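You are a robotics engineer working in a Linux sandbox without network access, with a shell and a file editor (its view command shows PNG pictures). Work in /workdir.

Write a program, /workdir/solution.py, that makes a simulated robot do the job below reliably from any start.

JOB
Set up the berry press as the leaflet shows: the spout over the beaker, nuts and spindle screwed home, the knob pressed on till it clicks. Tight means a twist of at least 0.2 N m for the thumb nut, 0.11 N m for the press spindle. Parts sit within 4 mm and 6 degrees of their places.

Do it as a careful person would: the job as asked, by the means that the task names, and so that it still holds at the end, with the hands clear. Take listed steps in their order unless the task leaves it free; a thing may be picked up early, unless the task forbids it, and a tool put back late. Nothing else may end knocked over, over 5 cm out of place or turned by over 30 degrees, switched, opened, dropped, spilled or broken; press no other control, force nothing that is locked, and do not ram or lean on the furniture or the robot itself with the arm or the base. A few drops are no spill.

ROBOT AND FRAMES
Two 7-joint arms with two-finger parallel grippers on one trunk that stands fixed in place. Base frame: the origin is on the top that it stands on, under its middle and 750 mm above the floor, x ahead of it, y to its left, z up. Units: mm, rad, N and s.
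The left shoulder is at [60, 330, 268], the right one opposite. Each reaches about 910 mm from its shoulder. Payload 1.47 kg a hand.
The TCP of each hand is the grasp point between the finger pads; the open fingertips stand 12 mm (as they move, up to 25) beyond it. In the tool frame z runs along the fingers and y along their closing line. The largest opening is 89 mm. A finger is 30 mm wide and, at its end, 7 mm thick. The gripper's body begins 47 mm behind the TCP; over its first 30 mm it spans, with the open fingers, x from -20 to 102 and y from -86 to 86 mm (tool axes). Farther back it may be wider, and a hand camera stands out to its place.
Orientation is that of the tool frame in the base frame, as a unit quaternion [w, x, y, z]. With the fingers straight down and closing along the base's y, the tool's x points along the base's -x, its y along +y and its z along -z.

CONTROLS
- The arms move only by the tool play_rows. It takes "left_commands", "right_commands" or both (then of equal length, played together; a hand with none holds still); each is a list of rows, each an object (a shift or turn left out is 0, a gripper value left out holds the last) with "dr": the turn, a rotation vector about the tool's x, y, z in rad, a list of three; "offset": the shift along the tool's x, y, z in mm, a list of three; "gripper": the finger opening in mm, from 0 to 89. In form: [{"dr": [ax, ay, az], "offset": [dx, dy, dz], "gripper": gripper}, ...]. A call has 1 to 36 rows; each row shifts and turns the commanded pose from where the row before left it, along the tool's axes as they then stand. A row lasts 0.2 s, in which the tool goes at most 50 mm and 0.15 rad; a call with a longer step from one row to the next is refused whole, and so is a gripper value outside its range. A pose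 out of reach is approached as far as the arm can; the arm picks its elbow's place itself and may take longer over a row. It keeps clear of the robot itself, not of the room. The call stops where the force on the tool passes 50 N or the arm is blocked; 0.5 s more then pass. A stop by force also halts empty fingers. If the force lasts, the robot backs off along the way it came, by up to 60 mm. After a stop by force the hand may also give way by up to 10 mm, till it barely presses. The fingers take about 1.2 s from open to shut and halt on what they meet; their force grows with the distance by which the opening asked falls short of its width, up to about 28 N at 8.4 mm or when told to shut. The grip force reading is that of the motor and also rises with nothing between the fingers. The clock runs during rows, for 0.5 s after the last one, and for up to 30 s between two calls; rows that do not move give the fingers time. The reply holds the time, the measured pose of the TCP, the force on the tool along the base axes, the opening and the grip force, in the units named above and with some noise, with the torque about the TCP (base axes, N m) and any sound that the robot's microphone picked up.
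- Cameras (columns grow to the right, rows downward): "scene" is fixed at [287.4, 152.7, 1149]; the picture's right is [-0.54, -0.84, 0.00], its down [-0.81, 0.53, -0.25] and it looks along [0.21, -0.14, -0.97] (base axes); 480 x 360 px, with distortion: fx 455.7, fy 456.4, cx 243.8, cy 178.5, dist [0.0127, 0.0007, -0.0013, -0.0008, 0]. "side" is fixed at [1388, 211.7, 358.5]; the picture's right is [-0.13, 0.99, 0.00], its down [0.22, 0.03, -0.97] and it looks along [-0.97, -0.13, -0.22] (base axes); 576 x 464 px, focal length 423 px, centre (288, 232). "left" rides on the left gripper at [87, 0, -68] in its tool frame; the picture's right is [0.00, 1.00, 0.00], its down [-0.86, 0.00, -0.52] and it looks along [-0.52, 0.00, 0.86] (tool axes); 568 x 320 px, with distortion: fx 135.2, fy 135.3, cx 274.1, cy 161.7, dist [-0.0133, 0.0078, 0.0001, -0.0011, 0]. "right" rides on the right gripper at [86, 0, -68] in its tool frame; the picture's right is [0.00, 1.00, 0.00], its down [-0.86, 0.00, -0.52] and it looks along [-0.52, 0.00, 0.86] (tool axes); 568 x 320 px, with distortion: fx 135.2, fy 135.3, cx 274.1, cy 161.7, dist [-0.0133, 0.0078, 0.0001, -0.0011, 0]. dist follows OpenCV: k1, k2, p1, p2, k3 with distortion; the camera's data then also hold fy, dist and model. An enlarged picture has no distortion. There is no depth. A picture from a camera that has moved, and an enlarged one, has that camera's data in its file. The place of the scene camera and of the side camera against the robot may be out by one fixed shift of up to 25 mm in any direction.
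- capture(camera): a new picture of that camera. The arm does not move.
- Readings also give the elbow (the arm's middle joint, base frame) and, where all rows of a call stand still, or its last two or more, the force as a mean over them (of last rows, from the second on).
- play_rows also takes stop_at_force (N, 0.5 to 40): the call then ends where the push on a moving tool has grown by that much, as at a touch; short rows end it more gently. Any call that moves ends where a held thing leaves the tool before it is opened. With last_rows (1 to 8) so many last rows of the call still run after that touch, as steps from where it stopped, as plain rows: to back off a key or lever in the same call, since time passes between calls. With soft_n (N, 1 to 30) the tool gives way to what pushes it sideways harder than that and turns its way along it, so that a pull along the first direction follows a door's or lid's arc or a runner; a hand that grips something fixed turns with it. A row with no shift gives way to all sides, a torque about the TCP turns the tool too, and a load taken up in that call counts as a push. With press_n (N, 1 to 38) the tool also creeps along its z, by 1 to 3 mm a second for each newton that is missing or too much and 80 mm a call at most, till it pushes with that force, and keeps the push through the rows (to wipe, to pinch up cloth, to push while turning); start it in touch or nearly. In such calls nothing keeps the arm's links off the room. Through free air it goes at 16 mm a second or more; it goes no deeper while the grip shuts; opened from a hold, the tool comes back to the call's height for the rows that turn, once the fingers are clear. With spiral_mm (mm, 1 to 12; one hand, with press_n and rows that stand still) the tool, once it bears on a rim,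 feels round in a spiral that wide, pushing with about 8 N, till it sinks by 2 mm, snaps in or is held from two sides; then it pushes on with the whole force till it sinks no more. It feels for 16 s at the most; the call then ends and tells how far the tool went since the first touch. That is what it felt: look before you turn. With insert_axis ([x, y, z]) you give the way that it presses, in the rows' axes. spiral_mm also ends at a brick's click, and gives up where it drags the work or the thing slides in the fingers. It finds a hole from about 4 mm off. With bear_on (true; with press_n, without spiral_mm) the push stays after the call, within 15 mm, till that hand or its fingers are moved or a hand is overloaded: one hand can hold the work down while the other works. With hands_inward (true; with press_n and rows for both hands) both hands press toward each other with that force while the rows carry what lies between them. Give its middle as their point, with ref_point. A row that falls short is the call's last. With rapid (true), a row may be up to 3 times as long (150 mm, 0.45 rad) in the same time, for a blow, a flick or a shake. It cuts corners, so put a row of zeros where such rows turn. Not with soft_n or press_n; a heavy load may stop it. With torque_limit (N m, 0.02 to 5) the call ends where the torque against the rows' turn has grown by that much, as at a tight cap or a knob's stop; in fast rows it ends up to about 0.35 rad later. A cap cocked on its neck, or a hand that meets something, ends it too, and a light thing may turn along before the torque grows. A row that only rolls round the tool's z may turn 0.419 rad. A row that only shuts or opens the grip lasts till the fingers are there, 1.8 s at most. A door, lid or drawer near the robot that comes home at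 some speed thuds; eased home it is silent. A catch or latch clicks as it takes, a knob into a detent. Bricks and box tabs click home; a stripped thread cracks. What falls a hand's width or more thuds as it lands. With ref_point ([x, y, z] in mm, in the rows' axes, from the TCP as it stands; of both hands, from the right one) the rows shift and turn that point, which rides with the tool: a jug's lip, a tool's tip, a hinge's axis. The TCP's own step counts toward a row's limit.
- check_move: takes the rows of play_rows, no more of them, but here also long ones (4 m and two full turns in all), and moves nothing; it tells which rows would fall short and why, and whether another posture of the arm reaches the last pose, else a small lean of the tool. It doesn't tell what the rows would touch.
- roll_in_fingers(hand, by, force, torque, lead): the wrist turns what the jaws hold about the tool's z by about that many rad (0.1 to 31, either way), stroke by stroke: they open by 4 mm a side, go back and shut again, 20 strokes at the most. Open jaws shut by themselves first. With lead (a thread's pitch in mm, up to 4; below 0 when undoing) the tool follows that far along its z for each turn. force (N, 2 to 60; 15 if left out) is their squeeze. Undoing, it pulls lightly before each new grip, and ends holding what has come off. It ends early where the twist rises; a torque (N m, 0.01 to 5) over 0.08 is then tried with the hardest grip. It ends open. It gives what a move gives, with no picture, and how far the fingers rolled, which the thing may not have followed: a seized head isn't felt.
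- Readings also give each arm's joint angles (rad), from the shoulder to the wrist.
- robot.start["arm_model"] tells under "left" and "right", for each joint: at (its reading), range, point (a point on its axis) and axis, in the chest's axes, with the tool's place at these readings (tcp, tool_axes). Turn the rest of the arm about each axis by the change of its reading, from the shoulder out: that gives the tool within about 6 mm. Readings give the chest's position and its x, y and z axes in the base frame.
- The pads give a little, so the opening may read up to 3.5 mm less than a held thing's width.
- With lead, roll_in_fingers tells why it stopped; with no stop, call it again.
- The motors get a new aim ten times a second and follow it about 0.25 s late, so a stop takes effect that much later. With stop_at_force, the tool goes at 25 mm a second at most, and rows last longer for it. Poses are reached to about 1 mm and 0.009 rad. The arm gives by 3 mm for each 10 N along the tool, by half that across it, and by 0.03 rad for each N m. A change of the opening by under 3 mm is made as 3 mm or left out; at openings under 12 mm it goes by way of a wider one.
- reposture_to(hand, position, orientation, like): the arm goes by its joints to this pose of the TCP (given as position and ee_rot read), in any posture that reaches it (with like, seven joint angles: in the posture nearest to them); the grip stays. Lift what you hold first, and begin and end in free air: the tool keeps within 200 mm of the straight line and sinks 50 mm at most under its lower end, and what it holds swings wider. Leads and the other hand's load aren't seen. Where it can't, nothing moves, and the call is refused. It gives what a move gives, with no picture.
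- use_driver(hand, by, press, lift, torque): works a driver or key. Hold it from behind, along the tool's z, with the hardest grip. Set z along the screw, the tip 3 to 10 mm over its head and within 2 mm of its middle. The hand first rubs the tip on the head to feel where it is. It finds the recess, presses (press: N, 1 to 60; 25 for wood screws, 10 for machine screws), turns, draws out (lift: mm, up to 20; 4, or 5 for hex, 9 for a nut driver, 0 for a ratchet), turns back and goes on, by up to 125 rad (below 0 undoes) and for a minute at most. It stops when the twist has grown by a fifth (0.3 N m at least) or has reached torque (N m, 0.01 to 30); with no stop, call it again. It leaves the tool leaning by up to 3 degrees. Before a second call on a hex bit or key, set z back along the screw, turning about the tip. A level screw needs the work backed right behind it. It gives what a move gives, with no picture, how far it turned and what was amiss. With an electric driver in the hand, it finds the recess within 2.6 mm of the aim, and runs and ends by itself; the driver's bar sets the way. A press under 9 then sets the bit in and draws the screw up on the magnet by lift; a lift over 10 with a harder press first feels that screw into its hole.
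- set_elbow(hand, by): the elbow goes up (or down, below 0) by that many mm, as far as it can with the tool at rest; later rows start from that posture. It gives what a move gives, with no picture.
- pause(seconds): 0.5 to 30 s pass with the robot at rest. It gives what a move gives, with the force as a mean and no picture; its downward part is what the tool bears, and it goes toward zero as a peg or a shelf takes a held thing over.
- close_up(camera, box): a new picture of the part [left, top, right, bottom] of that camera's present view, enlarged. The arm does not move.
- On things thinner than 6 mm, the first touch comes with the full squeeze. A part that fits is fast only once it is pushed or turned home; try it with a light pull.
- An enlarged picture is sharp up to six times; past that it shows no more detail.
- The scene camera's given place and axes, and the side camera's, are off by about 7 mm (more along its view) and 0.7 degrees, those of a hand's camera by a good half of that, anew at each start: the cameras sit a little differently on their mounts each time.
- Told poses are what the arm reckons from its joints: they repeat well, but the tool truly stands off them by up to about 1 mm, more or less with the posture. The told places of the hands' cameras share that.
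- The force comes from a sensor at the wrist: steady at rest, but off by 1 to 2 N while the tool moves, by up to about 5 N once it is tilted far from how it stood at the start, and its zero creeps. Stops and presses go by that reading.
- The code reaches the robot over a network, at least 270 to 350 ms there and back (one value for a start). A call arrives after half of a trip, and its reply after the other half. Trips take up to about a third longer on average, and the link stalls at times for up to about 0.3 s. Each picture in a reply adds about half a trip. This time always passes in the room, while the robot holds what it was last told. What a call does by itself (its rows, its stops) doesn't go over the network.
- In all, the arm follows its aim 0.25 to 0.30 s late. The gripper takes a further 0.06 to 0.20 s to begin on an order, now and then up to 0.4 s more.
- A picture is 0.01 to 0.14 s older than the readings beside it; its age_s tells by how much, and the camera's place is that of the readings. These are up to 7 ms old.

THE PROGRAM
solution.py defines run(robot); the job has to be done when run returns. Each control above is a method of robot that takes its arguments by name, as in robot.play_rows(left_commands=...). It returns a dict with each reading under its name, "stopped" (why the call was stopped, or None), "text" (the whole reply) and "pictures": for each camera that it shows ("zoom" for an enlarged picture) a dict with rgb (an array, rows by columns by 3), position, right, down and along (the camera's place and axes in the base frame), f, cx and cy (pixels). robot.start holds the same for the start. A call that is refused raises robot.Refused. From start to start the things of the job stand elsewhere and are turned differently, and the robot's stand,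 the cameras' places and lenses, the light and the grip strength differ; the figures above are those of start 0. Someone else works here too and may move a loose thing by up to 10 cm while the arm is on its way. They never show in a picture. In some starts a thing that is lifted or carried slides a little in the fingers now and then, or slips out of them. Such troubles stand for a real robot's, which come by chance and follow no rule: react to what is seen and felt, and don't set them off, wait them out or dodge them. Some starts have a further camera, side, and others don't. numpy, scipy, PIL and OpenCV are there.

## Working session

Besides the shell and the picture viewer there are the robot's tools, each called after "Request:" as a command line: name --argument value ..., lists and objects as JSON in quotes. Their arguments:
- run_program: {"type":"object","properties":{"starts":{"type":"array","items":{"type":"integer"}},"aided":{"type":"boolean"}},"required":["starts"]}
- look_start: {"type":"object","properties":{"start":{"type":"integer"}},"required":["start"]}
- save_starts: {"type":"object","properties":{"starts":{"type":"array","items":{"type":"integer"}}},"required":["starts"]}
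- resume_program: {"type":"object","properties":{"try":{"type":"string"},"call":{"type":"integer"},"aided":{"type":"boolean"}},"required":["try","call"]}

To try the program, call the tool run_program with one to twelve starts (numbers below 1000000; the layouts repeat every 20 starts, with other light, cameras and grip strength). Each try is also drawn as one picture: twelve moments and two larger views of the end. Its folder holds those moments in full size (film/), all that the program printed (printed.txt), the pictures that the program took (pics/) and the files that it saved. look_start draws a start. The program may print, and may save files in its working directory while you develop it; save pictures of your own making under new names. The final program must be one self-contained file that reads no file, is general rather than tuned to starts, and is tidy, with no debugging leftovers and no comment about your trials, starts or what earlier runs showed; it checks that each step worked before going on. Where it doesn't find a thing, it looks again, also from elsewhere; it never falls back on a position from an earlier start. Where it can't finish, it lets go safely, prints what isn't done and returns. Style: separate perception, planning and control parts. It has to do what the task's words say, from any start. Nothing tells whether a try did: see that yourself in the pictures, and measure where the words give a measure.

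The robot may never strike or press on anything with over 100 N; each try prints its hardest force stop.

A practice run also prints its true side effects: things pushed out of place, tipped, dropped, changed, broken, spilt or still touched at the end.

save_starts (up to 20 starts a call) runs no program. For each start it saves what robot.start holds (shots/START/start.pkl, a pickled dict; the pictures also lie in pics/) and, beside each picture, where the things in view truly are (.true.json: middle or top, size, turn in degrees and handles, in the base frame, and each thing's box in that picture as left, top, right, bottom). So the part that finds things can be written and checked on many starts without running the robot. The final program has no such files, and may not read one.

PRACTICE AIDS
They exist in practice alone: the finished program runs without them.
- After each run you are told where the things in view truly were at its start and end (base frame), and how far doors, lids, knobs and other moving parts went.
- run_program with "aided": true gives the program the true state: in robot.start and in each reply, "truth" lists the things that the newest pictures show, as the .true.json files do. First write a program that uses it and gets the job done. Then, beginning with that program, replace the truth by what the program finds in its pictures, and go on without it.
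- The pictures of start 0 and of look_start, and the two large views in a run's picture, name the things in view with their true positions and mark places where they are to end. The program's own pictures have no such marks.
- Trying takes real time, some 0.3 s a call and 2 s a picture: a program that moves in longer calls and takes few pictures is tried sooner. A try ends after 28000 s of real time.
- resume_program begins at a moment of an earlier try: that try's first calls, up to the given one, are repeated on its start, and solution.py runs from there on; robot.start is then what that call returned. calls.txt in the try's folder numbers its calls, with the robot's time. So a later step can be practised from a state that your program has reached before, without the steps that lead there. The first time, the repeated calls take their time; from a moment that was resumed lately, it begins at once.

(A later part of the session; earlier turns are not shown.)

Request:
run_program --starts '[200,203,204,213,214,215]'

```text
start 200: the program ran to its end; ended at 964 s after 429 calls; force stops 0; side effects: none; picture: runs/037_start200/film.png
truly, at the start (base frame, mm): juice beaker middle [366.0, -248.0, 32.0], turned -33.0 degrees; juice pan middle [245.0, -53.0, 24.0], turned -135.0 degrees; currant basket middle [479.0, -131.0, 42.0], turned -125.0 degrees; pressing plate middle [686.0, 177.0, 30.0], turned -23.0 degrees; cross beam middle [549.0, 286.0, 19.0], turned 126.0 degrees; thumb nut middle [602.0, 98.0, 20.0], turned 153.0 degrees; thumb nut middle [701.0, 295.0, 20.0], turned 25.0 degrees; press spindle middle [561.0, 8.0, 22.0], turned 91.0 degrees; star knob middle [590.0, -52.0, 25.0], turned -42.0 degrees; press leaflet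 middle [226.0, 242.0, 133.0], turned 46.0 degrees; press stand middle [414.0, 53.0, 101.0], turned 45.0 degrees; press work board middle [435.0, 32.0, 17.0], turned 45.0 degrees
truly, at the end (base frame, mm): juice beaker middle [464.0, 4.0, 44.0], turned -18.0 degrees; juice pan middle [407.0, 61.0, 84.0], turned 46.0 degrees; currant basket middle [397.0, 71.0, 106.0], turned -64.0 degrees; pressing plate middle [398.0, 72.0, 136.0], turned -7.0 degrees; cross beam middle [396.0, 71.0, 169.0], turned -134.0 degrees; thumb nut middle [335.0, 8.0, 184.0], turned 92.0 degrees; thumb nut middle [459.0, 133.0, 184.0], turned -112.0 degrees; press spindle middle [396.0, 71.0, 193.0], turned -171.0 degrees; star knob middle [396.0, 71.0, 234.0], turned -30.0 degrees; press stand middle [414.0, 53.0, 101.0], turned 45.0 degrees; press work board middle [435.0, 32.0, 17.0], turned 45.0 degrees; press leaflet middle [226.0, 242.0, 133.0], turned 46.0 degrees
truly, parts that move: spinner lid turns from 0 (shut) to 100 (open) degrees: -0 at the start, -0 to -0 on the way, -0 at the end; spinner basket turns from 0 (shut) to 360 (open) degrees: -0 at the start, -0 to -0 on the way, -0 at the end
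beaker: in place
pan: in place
basket: in place
plate: in place
beam: in place
thumb nut: screwed down 8.1 mm, tight at 0.43 N m
thumb nut: in place
thumb nut: screwed down 7.7 mm, tight at 0.39 N m
thumb nut: in place
spindle: screwed down 15.7 mm, tight at 0.18 N m
spindle: in place
knob: clicked home
knob: in place

start 203: the program ran to its end; ended at 964 s after 422 calls; force stops 0; side effects: none; picture: runs/037_start203/film.png
truly, at the start (base frame, mm): juice beaker middle [355.0, -187.0, 32.0], turned -18.0 degrees; juice pan middle [271.0, -87.0, 24.0], turned -125.0 degrees; currant basket middle [168.0, -228.0, 42.0], turned 90.0 degrees; pressing plate middle [659.0, 61.0, 30.0], turned 23.0 degrees; cross beam middle [790.0, 207.0, 19.0], turned -146.0 degrees; thumb nut middle [503.0, -72.0, 20.0], turned -48.0 degrees; thumb nut middle [535.0, -23.0, 20.0], turned -160.0 degrees; press spindle middle [596.0, 133.0, 22.0], turned -79.0 degrees; star knob middle [473.0, -136.0, 25.0], turned 125.0 degrees; press stand middle [414.0, 53.0, 101.0], turned 45.0 degrees; press leaflet middle [242.0, 262.0, 133.0], turned 45.0 degrees; press work board middle [435.0, 32.0, 17.0], turned 45.0 degrees
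truly, at the end (base frame, mm): juice beaker middle [463.0, 3.0, 44.0], turned -2.0 degrees; juice pan middle [407.0, 61.0, 84.0], turned 46.0 degrees; currant basket middle [397.0, 72.0, 106.0], turned 164.0 degrees; pressing plate middle [398.0, 72.0, 136.0], turned 52.0 degrees; cross beam middle [395.0, 71.0, 169.0], turned -135.0 degrees; thumb nut middle [333.0, 9.0, 184.0], turned 9.0 degrees; thumb nut middle [458.0, 133.0, 184.0], turned 125.0 degrees; press spindle middle [395.0, 71.0, 193.0], turned -173.0 degrees; star knob middle [395.0, 71.0, 234.0], turned 150.0 degrees; press stand middle [413.0, 53.0, 101.0], turned 45.0 degrees; press work board middle [435.0, 32.0, 17.0], turned 45.0 degrees; press leaflet middle [242.0, 262.0, 133.0], turned 45.0 degrees
truly, parts that move: coffee mill crank turns from 0 (shut) to 360 (open) degrees: -0 at the start, -0 to -0 on the way, -0 at the end; spinner lid turns from 0 (shut) to 100 (open) degrees: -0 at the start, -0 to -0 on the way, -0 at the end; spinner basket turns from 0 (shut) to 360 (open) degrees: -0 at the start, -0 to -0 on the way, -0 at the end
beaker: in place
pan: in place
basket: in place
plate: in place
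beam: in place
thumb nut: screwed down 8.1 mm, tight at 0.31 N m
thumb nut: in place
thumb nut: screwed down 7.7 mm, tight at 0.30 N m
thumb nut: in place
spindle: screwed down 15.6 mm, tight at 0.18 N m
spindle: in place
knob: clicked home
knob: in place

start 204: the program ran to its end; ended at 935 s after 411 calls; force stops 0; side effects: none; picture: runs/037_start204/film.png
truly, at the start (base frame, mm): juice beaker middle [355.0, -216.0, 32.0], turned 55.0 degrees; juice pan middle [119.0, -124.0, 24.0], turned -144.0 degrees; currant basket middle [253.0, -30.0, 42.0], turned -39.0 degrees; pressing plate middle [552.0, 180.0, 30.0], turned 94.0 degrees; cross beam middle [583.0, 293.0, 19.0], turned 130.0 degrees; thumb nut middle [481.0, -96.0, 20.0], turned 148.0 degrees; thumb nut middle [708.0, 285.0, 20.0], turned 26.0 degrees; press spindle middle [603.0, 109.0, 22.0], turned 90.0 degrees; star knob middle [636.0, 355.0, 25.0], turned 163.0 degrees; press leaflet middle [249.0, 267.0, 133.0], turned 46.0 degrees; press stand middle [414.0, 53.0, 101.0], turned 45.0 degrees; press work board middle [435.0, 32.0, 17.0], turned 45.0 degrees
truly, at the end (base frame, mm): juice beaker middle [463.0, 4.0, 44.0], turned 70.0 degrees; juice pan middle [407.0, 59.0, 84.0], turned 45.0 degrees; currant basket middle [397.0, 70.0, 106.0], turned 37.0 degrees; pressing plate middle [398.0, 70.0, 136.0], turned 109.0 degrees; cross beam middle [397.0, 71.0, 169.0], turned -135.0 degrees; thumb nut middle [334.0, 9.0, 184.0], turned 161.0 degrees; thumb nut middle [459.0, 133.0, 184.0], turned -96.0 degrees; press spindle middle [397.0, 71.0, 193.0], turned 128.0 degrees; star knob middle [397.0, 71.0, 234.0], turned 136.0 degrees; press stand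 middle [414.0, 53.0, 101.0], turned 45.0 degrees; press work board middle [435.0, 32.0, 17.0], turned 45.0 degrees; press leaflet middle [250.0, 267.0, 133.0], turned 46.0 degrees
truly, parts that move: coffee mill crank turns from 0 (shut) to 360 (open) degrees: -0 at the start, -0 to -0 on the way, -0 at the end; spinner lid turns from 0 (shut) to 100 (open) degrees: -0 at the start, -0 to -0 on the way, -0 at the end; spinner basket turns from 0 (shut) to 360 (open) degrees: -0 at the start, -0 to -0 on the way, -0 at the end
beaker: in place
pan: in place
basket: in place
plate: in place
beam: in place
thumb nut: screwed down 8.1 mm, tight at 0.39 N m
thumb nut: in place
thumb nut: screwed down 7.7 mm, tight at 0.48 N m
thumb nut: in place
spindle: screwed down 15.7 mm, tight at 0.19 N m
spindle: in place
knob: clicked home
knob: in place

start 213: the program ran to its end; ended at 969 s after 431 calls; force stops 0; side effects: none; picture: runs/037_start213/film.png
truly, at the start (base frame, mm): juice beaker middle [489.0, -96.0, 32.0], turned 43.0 degrees; juice pan middle [280.0, -99.0, 24.0], turned 34.0 degrees; currant basket middle [252.0, -296.0, 42.0], turned 90.0 degrees; pressing plate middle [721.0, 180.0, 30.0], turned -35.0 degrees; cross beam middle [617.0, 331.0, 19.0], turned -171.0 degrees; thumb nut middle [409.0, -155.0, 20.0], turned -92.0 degrees; thumb nut middle [587.0, 93.0, 20.0], turned 12.0 degrees; press spindle middle [528.0, 218.0, 22.0], turned 174.0 degrees; star knob middle [578.0, -39.0, 25.0], turned -132.0 degrees; press stand middle [414.0, 53.0, 101.0], turned 45.0 degrees; press leaflet middle [226.0, 243.0, 133.0], turned 46.0 degrees; press work board middle [435.0, 32.0, 17.0], turned 45.0 degrees
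truly, at the end (base frame, mm): juice beaker middle [464.0, 3.0, 44.0], turned 43.0 degrees; juice pan middle [408.0, 60.0, 84.0], turned 45.0 degrees; currant basket middle [397.0, 70.0, 106.0], turned 148.0 degrees; pressing plate middle [398.0, 70.0, 136.0], turned -21.0 degrees; cross beam middle [398.0, 70.0, 169.0], turned -135.0 degrees; thumb nut middle [335.0, 8.0, 184.0], turned -53.0 degrees; thumb nut middle [459.0, 132.0, 184.0], turned -166.0 degrees; press spindle middle [398.0, 70.0, 193.0], turned 9.0 degrees; star knob middle [398.0, 70.0, 234.0], turned -166.0 degrees; press stand middle [415.0, 52.0, 101.0], turned 45.0 degrees; press work board middle [435.0, 32.0, 17.0], turned 45.0 degrees; press leaflet middle [226.0, 242.0, 133.0], turned 46.0 degrees
truly, parts that move: coffee mill crank turns from 0 (shut) to 360 (open) degrees: -0 at the start, -0 to -0 on the way, -0 at the end; spinner lid turns from 0 (shut) to 100 (open) degrees: -0 at the start, -0 to -0 on the way, -0 at the end; spinner basket turns from 0 (shut) to 360 (open) degrees: -0 at the start, -0 to -0 on the way, -0 at the end
beaker: in place
pan: in place
basket: in place
plate: in place
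beam: in place
thumb nut: screwed down 8.1 mm, tight at 0.32 N m
thumb nut: in place
thumb nut: screwed down 7.7 mm, tight at 0.41 N m
thumb nut: in place
spindle: screwed down 15.7 mm, tight at 0.18 N m
spindle: in place
knob: clicked home
knob: in place

start 214: the program ran to its end; ended at 1061 s after 463 calls; force stops 0; side effects: none; picture: runs/037_start214/film.png
truly, at the start (base frame, mm): juice beaker middle [466.0, -98.0, 32.0], turned -38.0 degrees; juice pan middle [149.0, -127.0, 24.0], turned -45.0 degrees; currant basket middle [344.0, -153.0, 42.0], turned -121.0 degrees; pressing plate middle [784.0, 183.0, 30.0], turned -49.0 degrees; cross beam middle [578.0, 228.0, 19.0], turned -135.0 degrees; thumb nut middle [688.0, 46.0, 20.0], turned 77.0 degrees; thumb nut middle [696.0, 321.0, 20.0], turned -66.0 degrees; press spindle middle [616.0, 43.0, 22.0], turned -105.0 degrees; star knob middle [571.0, -69.0, 25.0], turned 80.0 degrees; press stand middle [414.0, 53.0, 101.0], turned 45.0 degrees; press leaflet middle [226.0, 242.0, 133.0], turned 46.0 degrees; press work board middle [435.0, 32.0, 17.0], turned 45.0 degrees
truly, at the end (base frame, mm): juice beaker middle [464.0, 4.0, 44.0], turned -35.0 degrees; juice pan middle [406.0, 62.0, 84.0], turned 48.0 degrees; currant basket middle [396.0, 71.0, 106.0], turned -62.0 degrees; pressing plate middle [397.0, 71.0, 136.0], turned -78.0 degrees; cross beam middle [396.0, 71.0, 169.0], turned -135.0 degrees; thumb nut middle [334.0, 9.0, 184.0], turned 35.0 degrees; thumb nut middle [458.0, 133.0, 184.0], turned -173.0 degrees; press spindle middle [396.0, 71.0, 193.0], turned -172.0 degrees; star knob middle [396.0, 71.0, 234.0], turned 96.0 degrees; press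 stand middle [414.0, 53.0, 101.0], turned 45.0 degrees; press work board middle [435.0, 32.0, 17.0], turned 45.0 degrees; press leaflet middle [226.0, 242.0, 133.0], turned 46.0 degrees
truly, parts that move: spinner lid turns from 0 (shut) to 100 (open) degrees: -0 at the start, -0 to -0 on the way, -0 at the end; spinner basket turns from 0 (shut) to 360 (open) degrees: -0 at the start, -0 to -0 on the way, -0 at the end
beaker: in place
pan: in place
basket: in place
plate: in place
beam: in place
thumb nut: a move was cut short: stopped in row 5 (left hand): the held thing left the tool; the commanded pose is now the measured one
thumb nut: screwed down 8.1 mm, tight at 0.37 N m
thumb nut: in place
thumb nut: screwed down 7.7 mm, tight at 0.45 N m
thumb nut: in place
spindle: screwed down 15.7 mm, tight at 0.18 N m
spindle: in place
knob: clicked home
knob: in place

start 215: the program ran to its end; ended at 1291 s after 584 calls; force stops 0; side effects: none; picture: runs/037_start215/film.png
truly, at the start (base frame, mm): juice beaker middle [325.0, -311.0, 32.0], turned -38.0 degrees; juice pan middle [233.0, -71.0, 24.0], turned 45.0 degrees; currant basket middle [130.0, -206.0, 42.0], turned -78.0 degrees; pressing plate middle [729.0, 254.0, 30.0], turned 122.0 degrees; cross beam middle [590.0, 272.0, 19.0], turned 135.0 degrees; thumb nut middle [699.0, 74.0, 20.0], turned 175.0 degrees; thumb nut middle [670.0, 313.0, 20.0], turned -52.0 degrees; press spindle middle [326.0, 151.0, 22.0], turned 104.0 degrees; star knob middle [662.0, 20.0, 25.0], turned -151.0 degrees; press leaflet middle [226.0, 242.0, 133.0], turned 46.0 degrees; press stand middle [414.0, 53.0, 101.0], turned 45.0 degrees; press work board middle [435.0, 32.0, 17.0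], turned 45.0 degrees
truly, at the end (base frame, mm): juice beaker middle [463.0, 3.0, 44.0], turned -26.0 degrees; juice pan middle [406.0, 60.0, 84.0], turned 46.0 degrees; currant basket middle [396.0, 70.0, 106.0], turned -2.0 degrees; pressing plate middle [396.0, 70.0, 136.0], turned 127.0 degrees; cross beam middle [396.0, 70.0, 169.0], turned -135.0 degrees; thumb nut middle [333.0, 8.0, 184.0], turned -70.0 degrees; thumb nut middle [458.0, 133.0, 184.0], turned 171.0 degrees; press spindle middle [396.0, 70.0, 193.0], turned -54.0 degrees; star knob middle [396.0, 70.0, 234.0], turned -150.0 degrees; press stand middle [413.0, 53.0, 101.0], turned 45.0 degrees; press work board middle [435.0, 32.0, 17.0], turned 45.0 degrees; press leaflet middle [226.0, 242.0, 133.0], turned 46.0 degrees
truly, parts that move: coffee mill crank turns from 0 (shut) to 360 (open) degrees: -0 at the start, -0 to -0 on the way, -0 at the end; spinner lid turns from 0 (shut) to 100 (open) degrees: -0 at the start, -0 to -0 on the way, -0 at the end; spinner basket turns from 0 (shut) to 360 (open) degrees: -0 at the start, -0 to -0 on the way, -0 at the end
beaker: in place
pan: in place
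basket: in place
plate: in place
beam: in place
thumb nut: it isn't where it was
thumb nut: screwed down 8.1 mm, tight at 0.32 N m
thumb nut: in place
thumb nut: a move was cut short: stopped in row 10 (left hand): the held thing left the tool; the commanded pose is now the measured one
thumb nut: a move was cut short: stopped in row 9 (left hand): the held thing left the tool; the commanded pose is now the measured one
thumb nut: screwed down 8.0 mm, tight at 0.33 N m
thumb nut: in place
spindle: a move was cut short: stopped in row 6 (left hand): the held thing left the tool; the commanded pose is now the measured one
spindle: screwed down 15.7 mm, tight at 0.20 N m
spindle: in place
knob: clicked home
knob: in place
```

View /workdir/runs/037_start215/film.png

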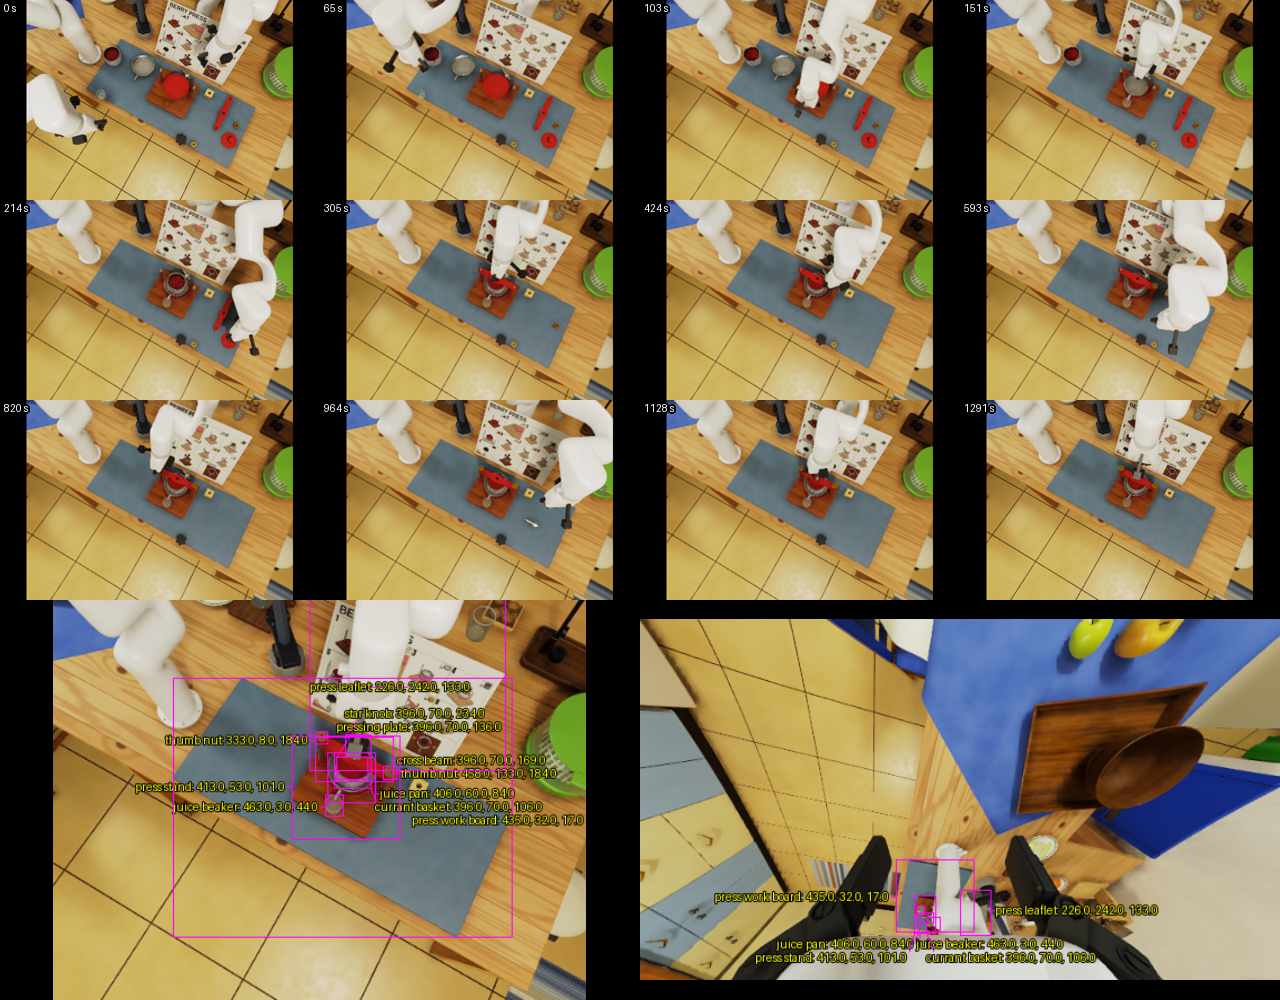

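```bash
cd /workdir; ls runs/037_start215 runs/037_start215/film; grep -n -i "thud\|crack\|left the tool" runs/037_start21[45]/calls.txt | cut -c1-260 | head -20
```

```text
runs/037_start215:
calls.txt
film
film.png
pics
printed.txt
solution.py

runs/037_start215/film:
00_0s.png
01_65s.png
02_103s.png
03_151s.png
04_214s.png
05_305s.png
06_424s.png
07_593s.png
08_820s.png
09_964s.png
10_1128s.png
11_1291s.png
```

Request:
run_program --starts '[211,212,216,217,219,208]'

```text
start 211: the program ran to its end; ended at 955 s after 424 calls; force stops 0; side effects: none; picture: runs/038_start211/film.png
truly, at the start (base frame, mm): juice beaker middle [466.0, -105.0, 32.0], turned -23.0 degrees; juice pan middle [233.0, -71.0, 24.0], turned 45.0 degrees; currant basket middle [316.0, -309.0, 42.0], turned 139.0 degrees; pressing plate middle [779.0, 220.0, 30.0], turned -18.0 degrees; cross beam middle [538.0, 347.0, 19.0], turned 39.0 degrees; thumb nut middle [639.0, 22.0, 20.0], turned -76.0 degrees; thumb nut middle [682.0, 148.0, 20.0], turned 172.0 degrees; press spindle middle [660.0, 330.0, 22.0], turned -47.0 degrees; star knob middle [525.0, 188.0, 25.0], turned -9.0 degrees; press leaflet middle [226.0, 242.0, 133.0], turned 46.0 degrees; press stand middle [414.0, 53.0, 101.0], turned 45.0 degrees; press work board middle [435.0, 32.0, 17.0], turned 45.0 degrees
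truly, at the end (base frame, mm): juice beaker middle [463.0, 4.0, 44.0], turned -23.0 degrees; juice pan middle [407.0, 61.0, 84.0], turned 48.0 degrees; currant basket middle [395.0, 71.0, 106.0], turned -116.0 degrees; pressing plate middle [396.0, 70.0, 136.0], turned -46.0 degrees; cross beam middle [396.0, 70.0, 169.0], turned -135.0 degrees; thumb nut middle [334.0, 8.0, 184.0], turned -92.0 degrees; thumb nut middle [458.0, 133.0, 184.0], turned 50.0 degrees; press spindle middle [396.0, 70.0, 193.0], turned 6.0 degrees; star knob middle [396.0, 70.0, 234.0], turned -30.0 degrees; press stand middle [414.0, 53.0, 101.0], turned 45.0 degrees; press work board middle [435.0, 32.0, 17.0], turned 45.0 degrees; press leaflet middle [226.0, 242.0, 133.0], turned 46.0 degrees
truly, parts that move: coffee mill crank turns from 0 (shut) to 360 (open) degrees: -0 at the start, -0 to -0 on the way, -0 at the end; spinner lid turns from 0 (shut) to 100 (open) degrees: -0 at the start, -0 to -0 on the way, -0 at the end; spinner basket turns from 0 (shut) to 360 (open) degrees: -0 at the start, -0 to -0 on the way, -0 at the end
beaker: in place
pan: in place
basket: in place
plate: in place
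beam: in place
thumb nut: screwed down 8.1 mm, tight at 0.43 N m
thumb nut: in place
thumb nut: screwed down 7.8 mm, tight at 0.32 N m
thumb nut: in place
spindle: screwed down 15.7 mm, tight at 0.20 N m
spindle: in place
knob: clicked home
knob: in place

start 212: the program ran to its end; ended at 928 s after 422 calls; force stops 0; side effects: none; picture: runs/038_start212/film.png
truly, at the start (base frame, mm): juice beaker middle [565.0, -56.0, 32.0], turned -34.0 degrees; juice pan middle [171.0, -120.0, 24.0], turned -52.0 degrees; currant basket middle [281.0, -247.0, 42.0], turned 44.0 degrees; pressing plate middle [758.0, 127.0, 30.0], turned 121.0 degrees; cross beam middle [590.0, 272.0, 19.0], turned 135.0 degrees; thumb nut middle [631.0, 334.0, 20.0], turned 101.0 degrees; thumb nut middle [499.0, -139.0, 20.0], turned -101.0 degrees; press spindle middle [372.0, 198.0, 22.0], turned 122.0 degrees; star knob middle [544.0, 182.0, 25.0], turned -37.0 degrees; press stand middle [414.0, 53.0, 101.0], turned 45.0 degrees; press leaflet middle [226.0, 242.0, 133.0], turned 46.0 degrees; press work board middle [435.0, 32.0, 17.0], turned 45.0 degrees
truly, at the end (base frame, mm): juice beaker middle [464.0, 3.0, 44.0], turned -34.0 degrees; juice pan middle [407.0, 60.0, 84.0], turned 44.0 degrees; currant basket middle [397.0, 70.0, 106.0], turned 118.0 degrees; pressing plate middle [397.0, 69.0, 136.0], turned 135.0 degrees; cross beam middle [396.0, 70.0, 169.0], turned -135.0 degrees; thumb nut middle [458.0, 133.0, 184.0], turned -35.0 degrees; thumb nut middle [334.0, 8.0, 184.0], turned -88.0 degrees; press spindle middle [396.0, 70.0, 193.0], turned 5.0 degrees; star knob middle [396.0, 70.0, 234.0], turned 30.0 degrees; press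 stand middle [414.0, 53.0, 101.0], turned 45.0 degrees; press work board middle [435.0, 32.0, 17.0], turned 45.0 degrees; press leaflet middle [226.0, 242.0, 133.0], turned 46.0 degrees
truly, parts that move: coffee mill crank turns from 0 (shut) to 360 (open) degrees: -0 at the start, -0 to -0 on the way, -0 at the end; spinner lid turns from 0 (shut) to 100 (open) degrees: -0 at the start, -0 to -0 on the way, -0 at the end; spinner basket turns from 0 (shut) to 360 (open) degrees: -0 at the start, -0 to -0 on the way, -0 at the end
beaker: in place
pan: in place
basket: in place
plate: in place
beam: in place
thumb nut: screwed down 8.1 mm, tight at 0.37 N m
thumb nut: in place
thumb nut: screwed down 7.7 mm, tight at 0.34 N m
thumb nut: in place
spindle: screwed down 15.6 mm, tight at 0.20 N m
spindle: in place
knob: clicked home
knob: in place

start 216: the program ran to its end; ended at 917 s after 388 calls; force stops 0; side effects: none; picture: runs/038_start216/film.png
truly, at the start (base frame, mm): juice beaker middle [303.0, -182.0, 32.0], turned -174.0 degrees; juice pan middle [233.0, -71.0, 24.0], turned 45.0 degrees; currant basket middle [163.0, -193.0, 42.0], turned -159.0 degrees; pressing plate middle [758.0, 199.0, 30.0], turned -67.0 degrees; cross beam middle [596.0, 299.0, 19.0], turned -49.0 degrees; thumb nut middle [655.0, 152.0, 20.0], turned 147.0 degrees; thumb nut middle [573.0, 14.0, 20.0], turned 65.0 degrees; press spindle middle [510.0, 224.0, 22.0], turned 143.0 degrees; star knob middle [541.0, -56.0, 25.0], turned -44.0 degrees; press leaflet middle [226.0, 242.0, 133.0], turned 46.0 degrees; press stand middle [414.0, 53.0, 101.0], turned 45.0 degrees; press work board middle [435.0, 32.0, 17.0], turned 45.0 degrees
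truly, at the end (base frame, mm): juice beaker middle [464.0, 4.0, 44.0], turned -158.0 degrees; juice pan middle [406.0, 60.0, 84.0], turned 46.0 degrees; currant basket middle [397.0, 70.0, 106.0], turned -87.0 degrees; pressing plate middle [397.0, 70.0, 136.0], turned -53.0 degrees; cross beam middle [397.0, 71.0, 169.0], turned 45.0 degrees; thumb nut middle [334.0, 8.0, 184.0], turned 124.0 degrees; thumb nut middle [459.0, 133.0, 184.0], turned -26.0 degrees; press spindle middle [397.0, 71.0, 193.0], turned 129.0 degrees; star knob middle [397.0, 71.0, 234.0], turned -30.0 degrees; press stand middle [414.0, 53.0, 101.0], turned 45.0 degrees; press work board middle [435.0, 32.0, 17.0], turned 45.0 degrees; press leaflet middle [226.0, 242.0, 133.0], turned 46.0 degrees
truly, parts that move: coffee mill crank turns from 0 (shut) to 360 (open) degrees: -0 at the start, -0 to -0 on the way, -0 at the end; spinner lid turns from 0 (shut) to 100 (open) degrees: -0 at the start, -0 to -0 on the way, -0 at the end; spinner basket turns from 0 (shut) to 360 (open) degrees: -0 at the start, -0 to -0 on the way, -0 at the end
beaker: in place
pan: in place
basket: in place
plate: in place
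beam: in place
thumb nut: screwed down 8.1 mm, tight at 0.40 N m
thumb nut: in place
thumb nut: screwed down 7.7 mm, tight at 0.44 N m
thumb nut: in place
spindle: screwed down 15.6 mm, tight at 0.18 N m
spindle: in place
knob: clicked home
knob: in place

start 217: the program ran to its end; ended at 992 s after 431 calls; force stops 0; side effects: none; picture: runs/038_start217/film.png
truly, at the start (base frame, mm): juice beaker middle [559.0, -9.0, 32.0], turned -82.0 degrees; juice pan middle [233.0, -71.0, 24.0], turned 45.0 degrees; currant basket middle [235.0, -274.0, 42.0], turned -129.0 degrees; pressing plate middle [767.0, 236.0, 30.0], turned 61.0 degrees; cross beam middle [523.0, 322.0, 19.0], turned 149.0 degrees; thumb nut middle [625.0, 337.0, 20.0], turned -58.0 degrees; thumb nut middle [499.0, -64.0, 20.0], turned -87.0 degrees; press spindle middle [333.0, 163.0, 22.0], turned -35.0 degrees; star knob middle [590.0, 147.0, 25.0], turned 31.0 degrees; press leaflet middle [226.0, 242.0, 133.0], turned 46.0 degrees; press stand middle [414.0, 53.0, 101.0], turned 45.0 degrees; press work board middle [435.0, 32.0, 17.0], turned 45.0 degrees
truly, at the end (base frame, mm): juice beaker middle [464.0, 4.0, 44.0], turned -142.0 degrees; juice pan middle [407.0, 60.0, 84.0], turned 45.0 degrees; currant basket middle [398.0, 71.0, 106.0], turned -56.0 degrees; pressing plate middle [398.0, 71.0, 136.0], turned 59.0 degrees; cross beam middle [397.0, 72.0, 169.0], turned -135.0 degrees; thumb nut middle [334.0, 9.0, 184.0], turned -92.0 degrees; thumb nut middle [459.0, 133.0, 184.0], turned -175.0 degrees; press spindle middle [397.0, 72.0, 193.0], turned 128.0 degrees; star knob middle [397.0, 72.0, 234.0], turned 16.0 degrees; press stand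 middle [414.0, 53.0, 101.0], turned 45.0 degrees; press work board middle [435.0, 32.0, 17.0], turned 45.0 degrees; press leaflet middle [226.0, 242.0, 133.0], turned 46.0 degrees
truly, parts that move: spinner lid turns from 0 (shut) to 100 (open) degrees: -0 at the start, -0 to -0 on the way, -0 at the end; spinner basket turns from 0 (shut) to 360 (open) degrees: -0 at the start, -0 to -0 on the way, -0 at the end
beaker: it isn't where it was
beaker: in place
pan: in place
basket: in place
plate: in place
beam: in place
thumb nut: screwed down 8.8 mm, tight at 0.34 N m
thumb nut: in place
thumb nut: screwed down 7.7 mm, tight at 0.44 N m
thumb nut: in place
spindle: screwed down 15.6 mm, tight at 0.18 N m
spindle: in place
knob: clicked home
knob: in place

start 219: the program ran to its end; ended at 872 s after 378 calls; force stops 0; side effects: none; picture: runs/038_start219/film.png
truly, at the start (base frame, mm): juice beaker middle [462.0, -103.0, 32.0], turned 26.0 degrees; juice pan middle [158.0, -203.0, 24.0], turned -16.0 degrees; currant basket middle [310.0, -314.0, 42.0], turned -165.0 degrees; pressing plate middle [620.0, -6.0, 30.0], turned -52.0 degrees; cross beam middle [628.0, 253.0, 19.0], turned -44.0 degrees; thumb nut middle [716.0, 293.0, 20.0], turned -61.0 degrees; thumb nut middle [555.0, -45.0, 20.0], turned -41.0 degrees; press spindle middle [639.0, 150.0, 22.0], turned 158.0 degrees; star knob middle [624.0, 354.0, 25.0], turned 127.0 degrees; press leaflet middle [226.0, 242.0, 133.0], turned 46.0 degrees; press stand middle [414.0, 53.0, 101.0], turned 45.0 degrees; press work board middle [435.0, 32.0, 17.0], turned 45.0 degrees
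truly, at the end (base frame, mm): juice beaker middle [463.0, 3.0, 44.0], turned 25.0 degrees; juice pan middle [406.0, 61.0, 84.0], turned 41.0 degrees; currant basket middle [398.0, 72.0, 106.0], turned -61.0 degrees; pressing plate middle [398.0, 72.0, 136.0], turned -37.0 degrees; cross beam middle [396.0, 70.0, 169.0], turned 45.0 degrees; thumb nut middle [333.0, 9.0, 184.0], turned -97.0 degrees; thumb nut middle [458.0, 133.0, 184.0], turned -128.0 degrees; press spindle middle [396.0, 70.0, 193.0], turned 126.0 degrees; star knob middle [396.0, 70.0, 234.0], turned 82.0 degrees; press stand middle [413.0, 53.0, 101.0], turned 45.0 degrees; press work board middle [435.0, 32.0, 17.0], turned 45.0 degrees; press leaflet middle [226.0, 242.0, 133.0], turned 46.0 degrees
truly, parts that move: coffee mill crank turns from 0 (shut) to 360 (open) degrees: -0 at the start, -0 to -0 on the way, -0 at the end; spinner lid turns from 0 (shut) to 100 (open) degrees: -0 at the start, -0 to -0 on the way, -0 at the end; spinner basket turns from 0 (shut) to 360 (open) degrees: -0 at the start, -0 to -0 on the way, -0 at the end
beaker: in place
pan: in place
basket: in place
plate: in place
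beam: in place
thumb nut: screwed down 8.1 mm, tight at 0.38 N m
thumb nut: in place
thumb nut: screwed down 7.7 mm, tight at 0.31 N m
thumb nut: in place
spindle: screwed down 15.7 mm, tight at 0.18 N m
spindle: in place
knob: clicked home
knob: in place

start 208: the program ran to its end; ended at 977 s after 433 calls; force stops 0; side effects: none; picture: runs/038_start208/film.png
truly, at the start (base frame, mm): juice beaker middle [173.0, -124.0, 32.0], turned -58.0 degrees; juice pan middle [269.0, -35.0, 24.0], turned 45.0 degrees; currant basket middle [342.0, -240.0, 42.0], turned 14.0 degrees; pressing plate middle [767.0, 146.0, 30.0], turned 142.0 degrees; cross beam middle [564.0, 336.0, 19.0], turned -47.0 degrees; thumb nut middle [617.0, 202.0, 20.0], turned 158.0 degrees; thumb nut middle [699.0, 352.0, 20.0], turned 116.0 degrees; press spindle middle [482.0, -67.0, 22.0], turned -53.0 degrees; star knob middle [612.0, -12.0, 25.0], turned 80.0 degrees; press leaflet middle [250.0, 267.0, 133.0], turned 47.0 degrees; press stand middle [449.0, 88.0, 101.0], turned 45.0 degrees; press work board middle [470.0, 67.0, 17.0], turned 45.0 degrees
truly, at the end (base frame, mm): juice beaker middle [498.0, 39.0, 44.0], turned 2.0 degrees; juice pan middle [442.0, 95.0, 84.0], turned 45.0 degrees; currant basket middle [431.0, 106.0, 106.0], turned 89.0 degrees; pressing plate middle [433.0, 106.0, 136.0], turned 112.0 degrees; cross beam middle [431.0, 105.0, 169.0], turned 45.0 degrees; thumb nut middle [369.0, 44.0, 184.0], turned 141.0 degrees; thumb nut middle [493.0, 168.0, 184.0], turned -24.0 degrees; press spindle middle [431.0, 105.0, 193.0], turned -174.0 degrees; star knob middle [431.0, 105.0, 234.0], turned 89.0 degrees; press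 stand middle [449.0, 88.0, 101.0], turned 45.0 degrees; press work board middle [470.0, 67.0, 17.0], turned 45.0 degrees; press leaflet middle [250.0, 267.0, 133.0], turned 47.0 degrees
truly, parts that move: coffee mill crank turns from 0 (shut) to 360 (open) degrees: -0 at the start, -0 to -0 on the way, -0 at the end; spinner lid turns from 0 (shut) to 100 (open) degrees: -0 at the start, -0 to -0 on the way, -0 at the end; spinner basket turns from 0 (shut) to 360 (open) degrees: -0 at the start, -0 to -0 on the way, -0 at the end
beaker: in place
pan: in place
basket: in place
plate: in place
beam: in place
thumb nut: screwed down 8.1 mm, tight at 0.33 N m
thumb nut: in place
thumb nut: screwed down 7.7 mm, tight at 0.36 N m
thumb nut: in place
spindle: screwed down 15.7 mm, tight at 0.20 N m
spindle: in place
knob: clicked home
knob: in place
```

View /workdir/runs/038_start219/film.png

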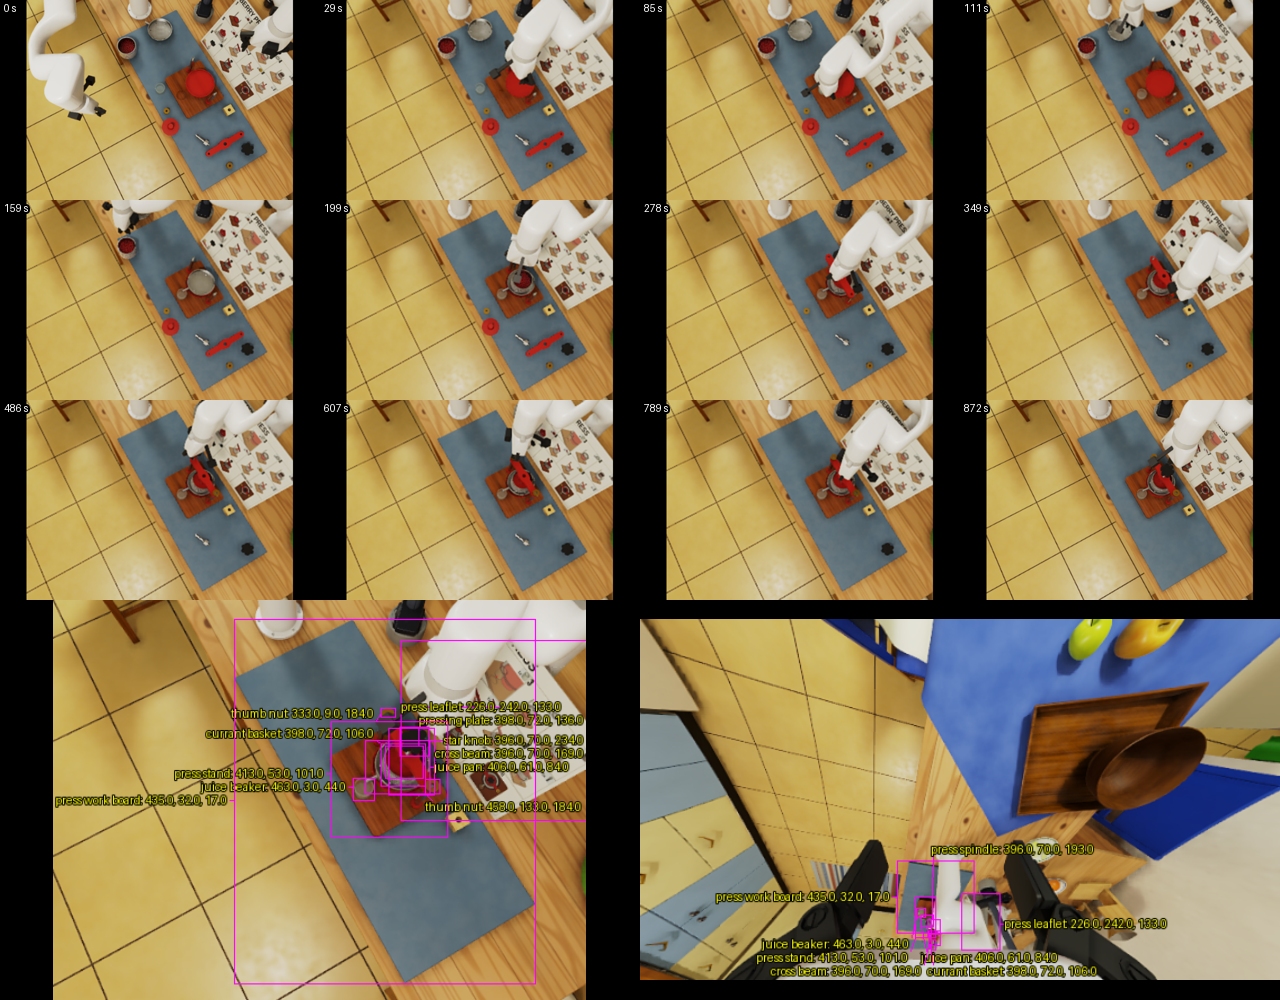

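```bash
cd /workdir; cmp solution.py runs/038_start219/solution.py && echo same; cat runs/038_start219/calls.txt | sed -n 1,110p | cut -c1-150; ls runs/038_start219/pics | head -80
```

```text
same
1 2.3 s play_rows
2 7.7 s reposture_to
3 8.1 s close_up
4 14.9 s reposture_to
5 15.3 s close_up
6 20.2 s reposture_to
7 20.5 s close_up
8 23.6 s reposture_to
9 24.0 s close_up
10 28.6 s reposture_to
11 28.9 s close_up
12 29.5 s close_up
13 32.2 s reposture_to
14 32.6 s close_up
15 33.1 s close_up
16 36.4 s reposture_to
17 36.7 s close_up
18 37.3 s close_up
19 61.1 s reposture_to
20 63.4 s play_rows
21 66.3 s play_rows
22 66.7 s close_up
23 68.4 s play_rows
24 72.2 s play_rows
25 74.4 s play_rows
26 74.7 s close_up
27 77.9 s play_rows
28 80.8 s play_rows
29 82.5 s reposture_to
30 84.8 s play_rows
31 88.5 s play_rows
32 88.9 s close_up
33 90.7 s play_rows
34 92.7 s play_rows
35 95.6 s play_rows
36 97.3 s play_rows
37 98.8 s play_rows
38 100.9 s play_rows
39 101.2 s close_up
40 103.8 s play_rows
41 105.7 s play_rows
42 108.8 s reposture_to
43 111.1 s play_rows
44 114.0 s play_rows
45 114.3 s close_up
46 116.1 s play_rows
47 119.8 s play_rows
48 121.5 s play_rows
49 121.8 s close_up
50 125.1 s play_rows
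51 128.0 s play_rows
52 129.5 s reposture_to
53 131.6 s play_rows
54 135.3 s play_rows
55 135.6 s close_up
56 137.5 s play_rows
57 139.6 s play_rows
58 142.5 s play_rows
59 144.1 s play_rows
60 145.6 s play_rows
61 147.7 s play_rows
62 148.0 s close_up
63 150.6 s play_rows
64 152.3 s play_rows
65 156.3 s reposture_to
66 158.6 s play_rows
67 161.5 s play_rows
68 161.8 s close_up
69 163.6 s play_rows
70 167.3 s play_rows
71 169.0 s play_rows
72 169.3 s close_up
73 172.5 s play_rows
74 175.2 s play_rows
75 177.7 s reposture_to
76 179.6 s play_rows
77 183.1 s play_rows
78 183.4 s close_up
79 185.3 s play_rows
80 187.4 s play_rows
81 190.3 s play_rows
82 192.3 s play_rows
83 193.6 s play_rows
84 195.7 s play_rows
85 196.1 s close_up
86 198.7 s play_rows
87 200.1 s play_rows
88 202.7 s reposture_to
89 205.0 s play_rows
90 207.9 s play_rows
91 208.3 s close_up
92 210.1 s play_rows
93 213.8 s play_rows
94 215.5 s play_rows
95 215.8 s close_up
96 219.0 s play_rows
97 221.9 s play_rows
98 224.2 s reposture_to
99 226.1 s play_rows
100 229.2 s play_rows
101 229.5 s close_up
102 231.3 s play_rows
103 233.4 s play_rows
104 236.3 s play_rows
105 239.7 s play_rows
106 241.2 s play_rows
107 243.3 s play_rows
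108 243.7 s close_up
109 246.2 s play_rows
110 247.7 s play_rows
000_left.json
000_left.png
000_right.json
000_right.png
000_scene.json
000_scene.png
000_side.json
000_side.png
004_zoom.json
004_zoom.png
007_zoom.json
007_zoom.png
010_zoom.json
010_zoom.png
012_zoom.json
012_zoom.png
015_zoom.json
015_zoom.png
016_zoom.json
016_zoom.png
018_zoom.json
018_zoom.png
019_zoom.json
019_zoom.png
022_zoom.json
022_zoom.png
023_zoom.json
023_zoom.png
029_zoom.json
029_zoom.png
034_zoom.json
034_zoom.png
042_zoom.json
042_zoom.png
051_zoom.json
051_zoom.png
059_zoom.json
059_zoom.png
064_zoom.json
064_zoom.png
072_zoom.json
072_zoom.png
080_zoom.json
080_zoom.png
088_zoom.json
088_zoom.png
093_zoom.json
093_zoom.png
100_zoom.json
100_zoom.png
108_zoom.json
108_zoom.png
115_zoom.json
115_zoom.png
120_zoom.json
120_zoom.png
127_zoom.json
127_zoom.png
135_zoom.json
135_zoom.png
142_zoom.json
142_zoom.png
147_zoom.json
147_zoom.png
154_zoom.json
154_zoom.png
155_zoom.json
155_zoom.png
163_zoom.json
163_zoom.png
169_zoom.json
169_zoom.png
174_zoom.json
174_zoom.png
180_zoom.json
180_zoom.png
245_zoom.json
245_zoom.png
249_zoom.json
249_zoom.png
```

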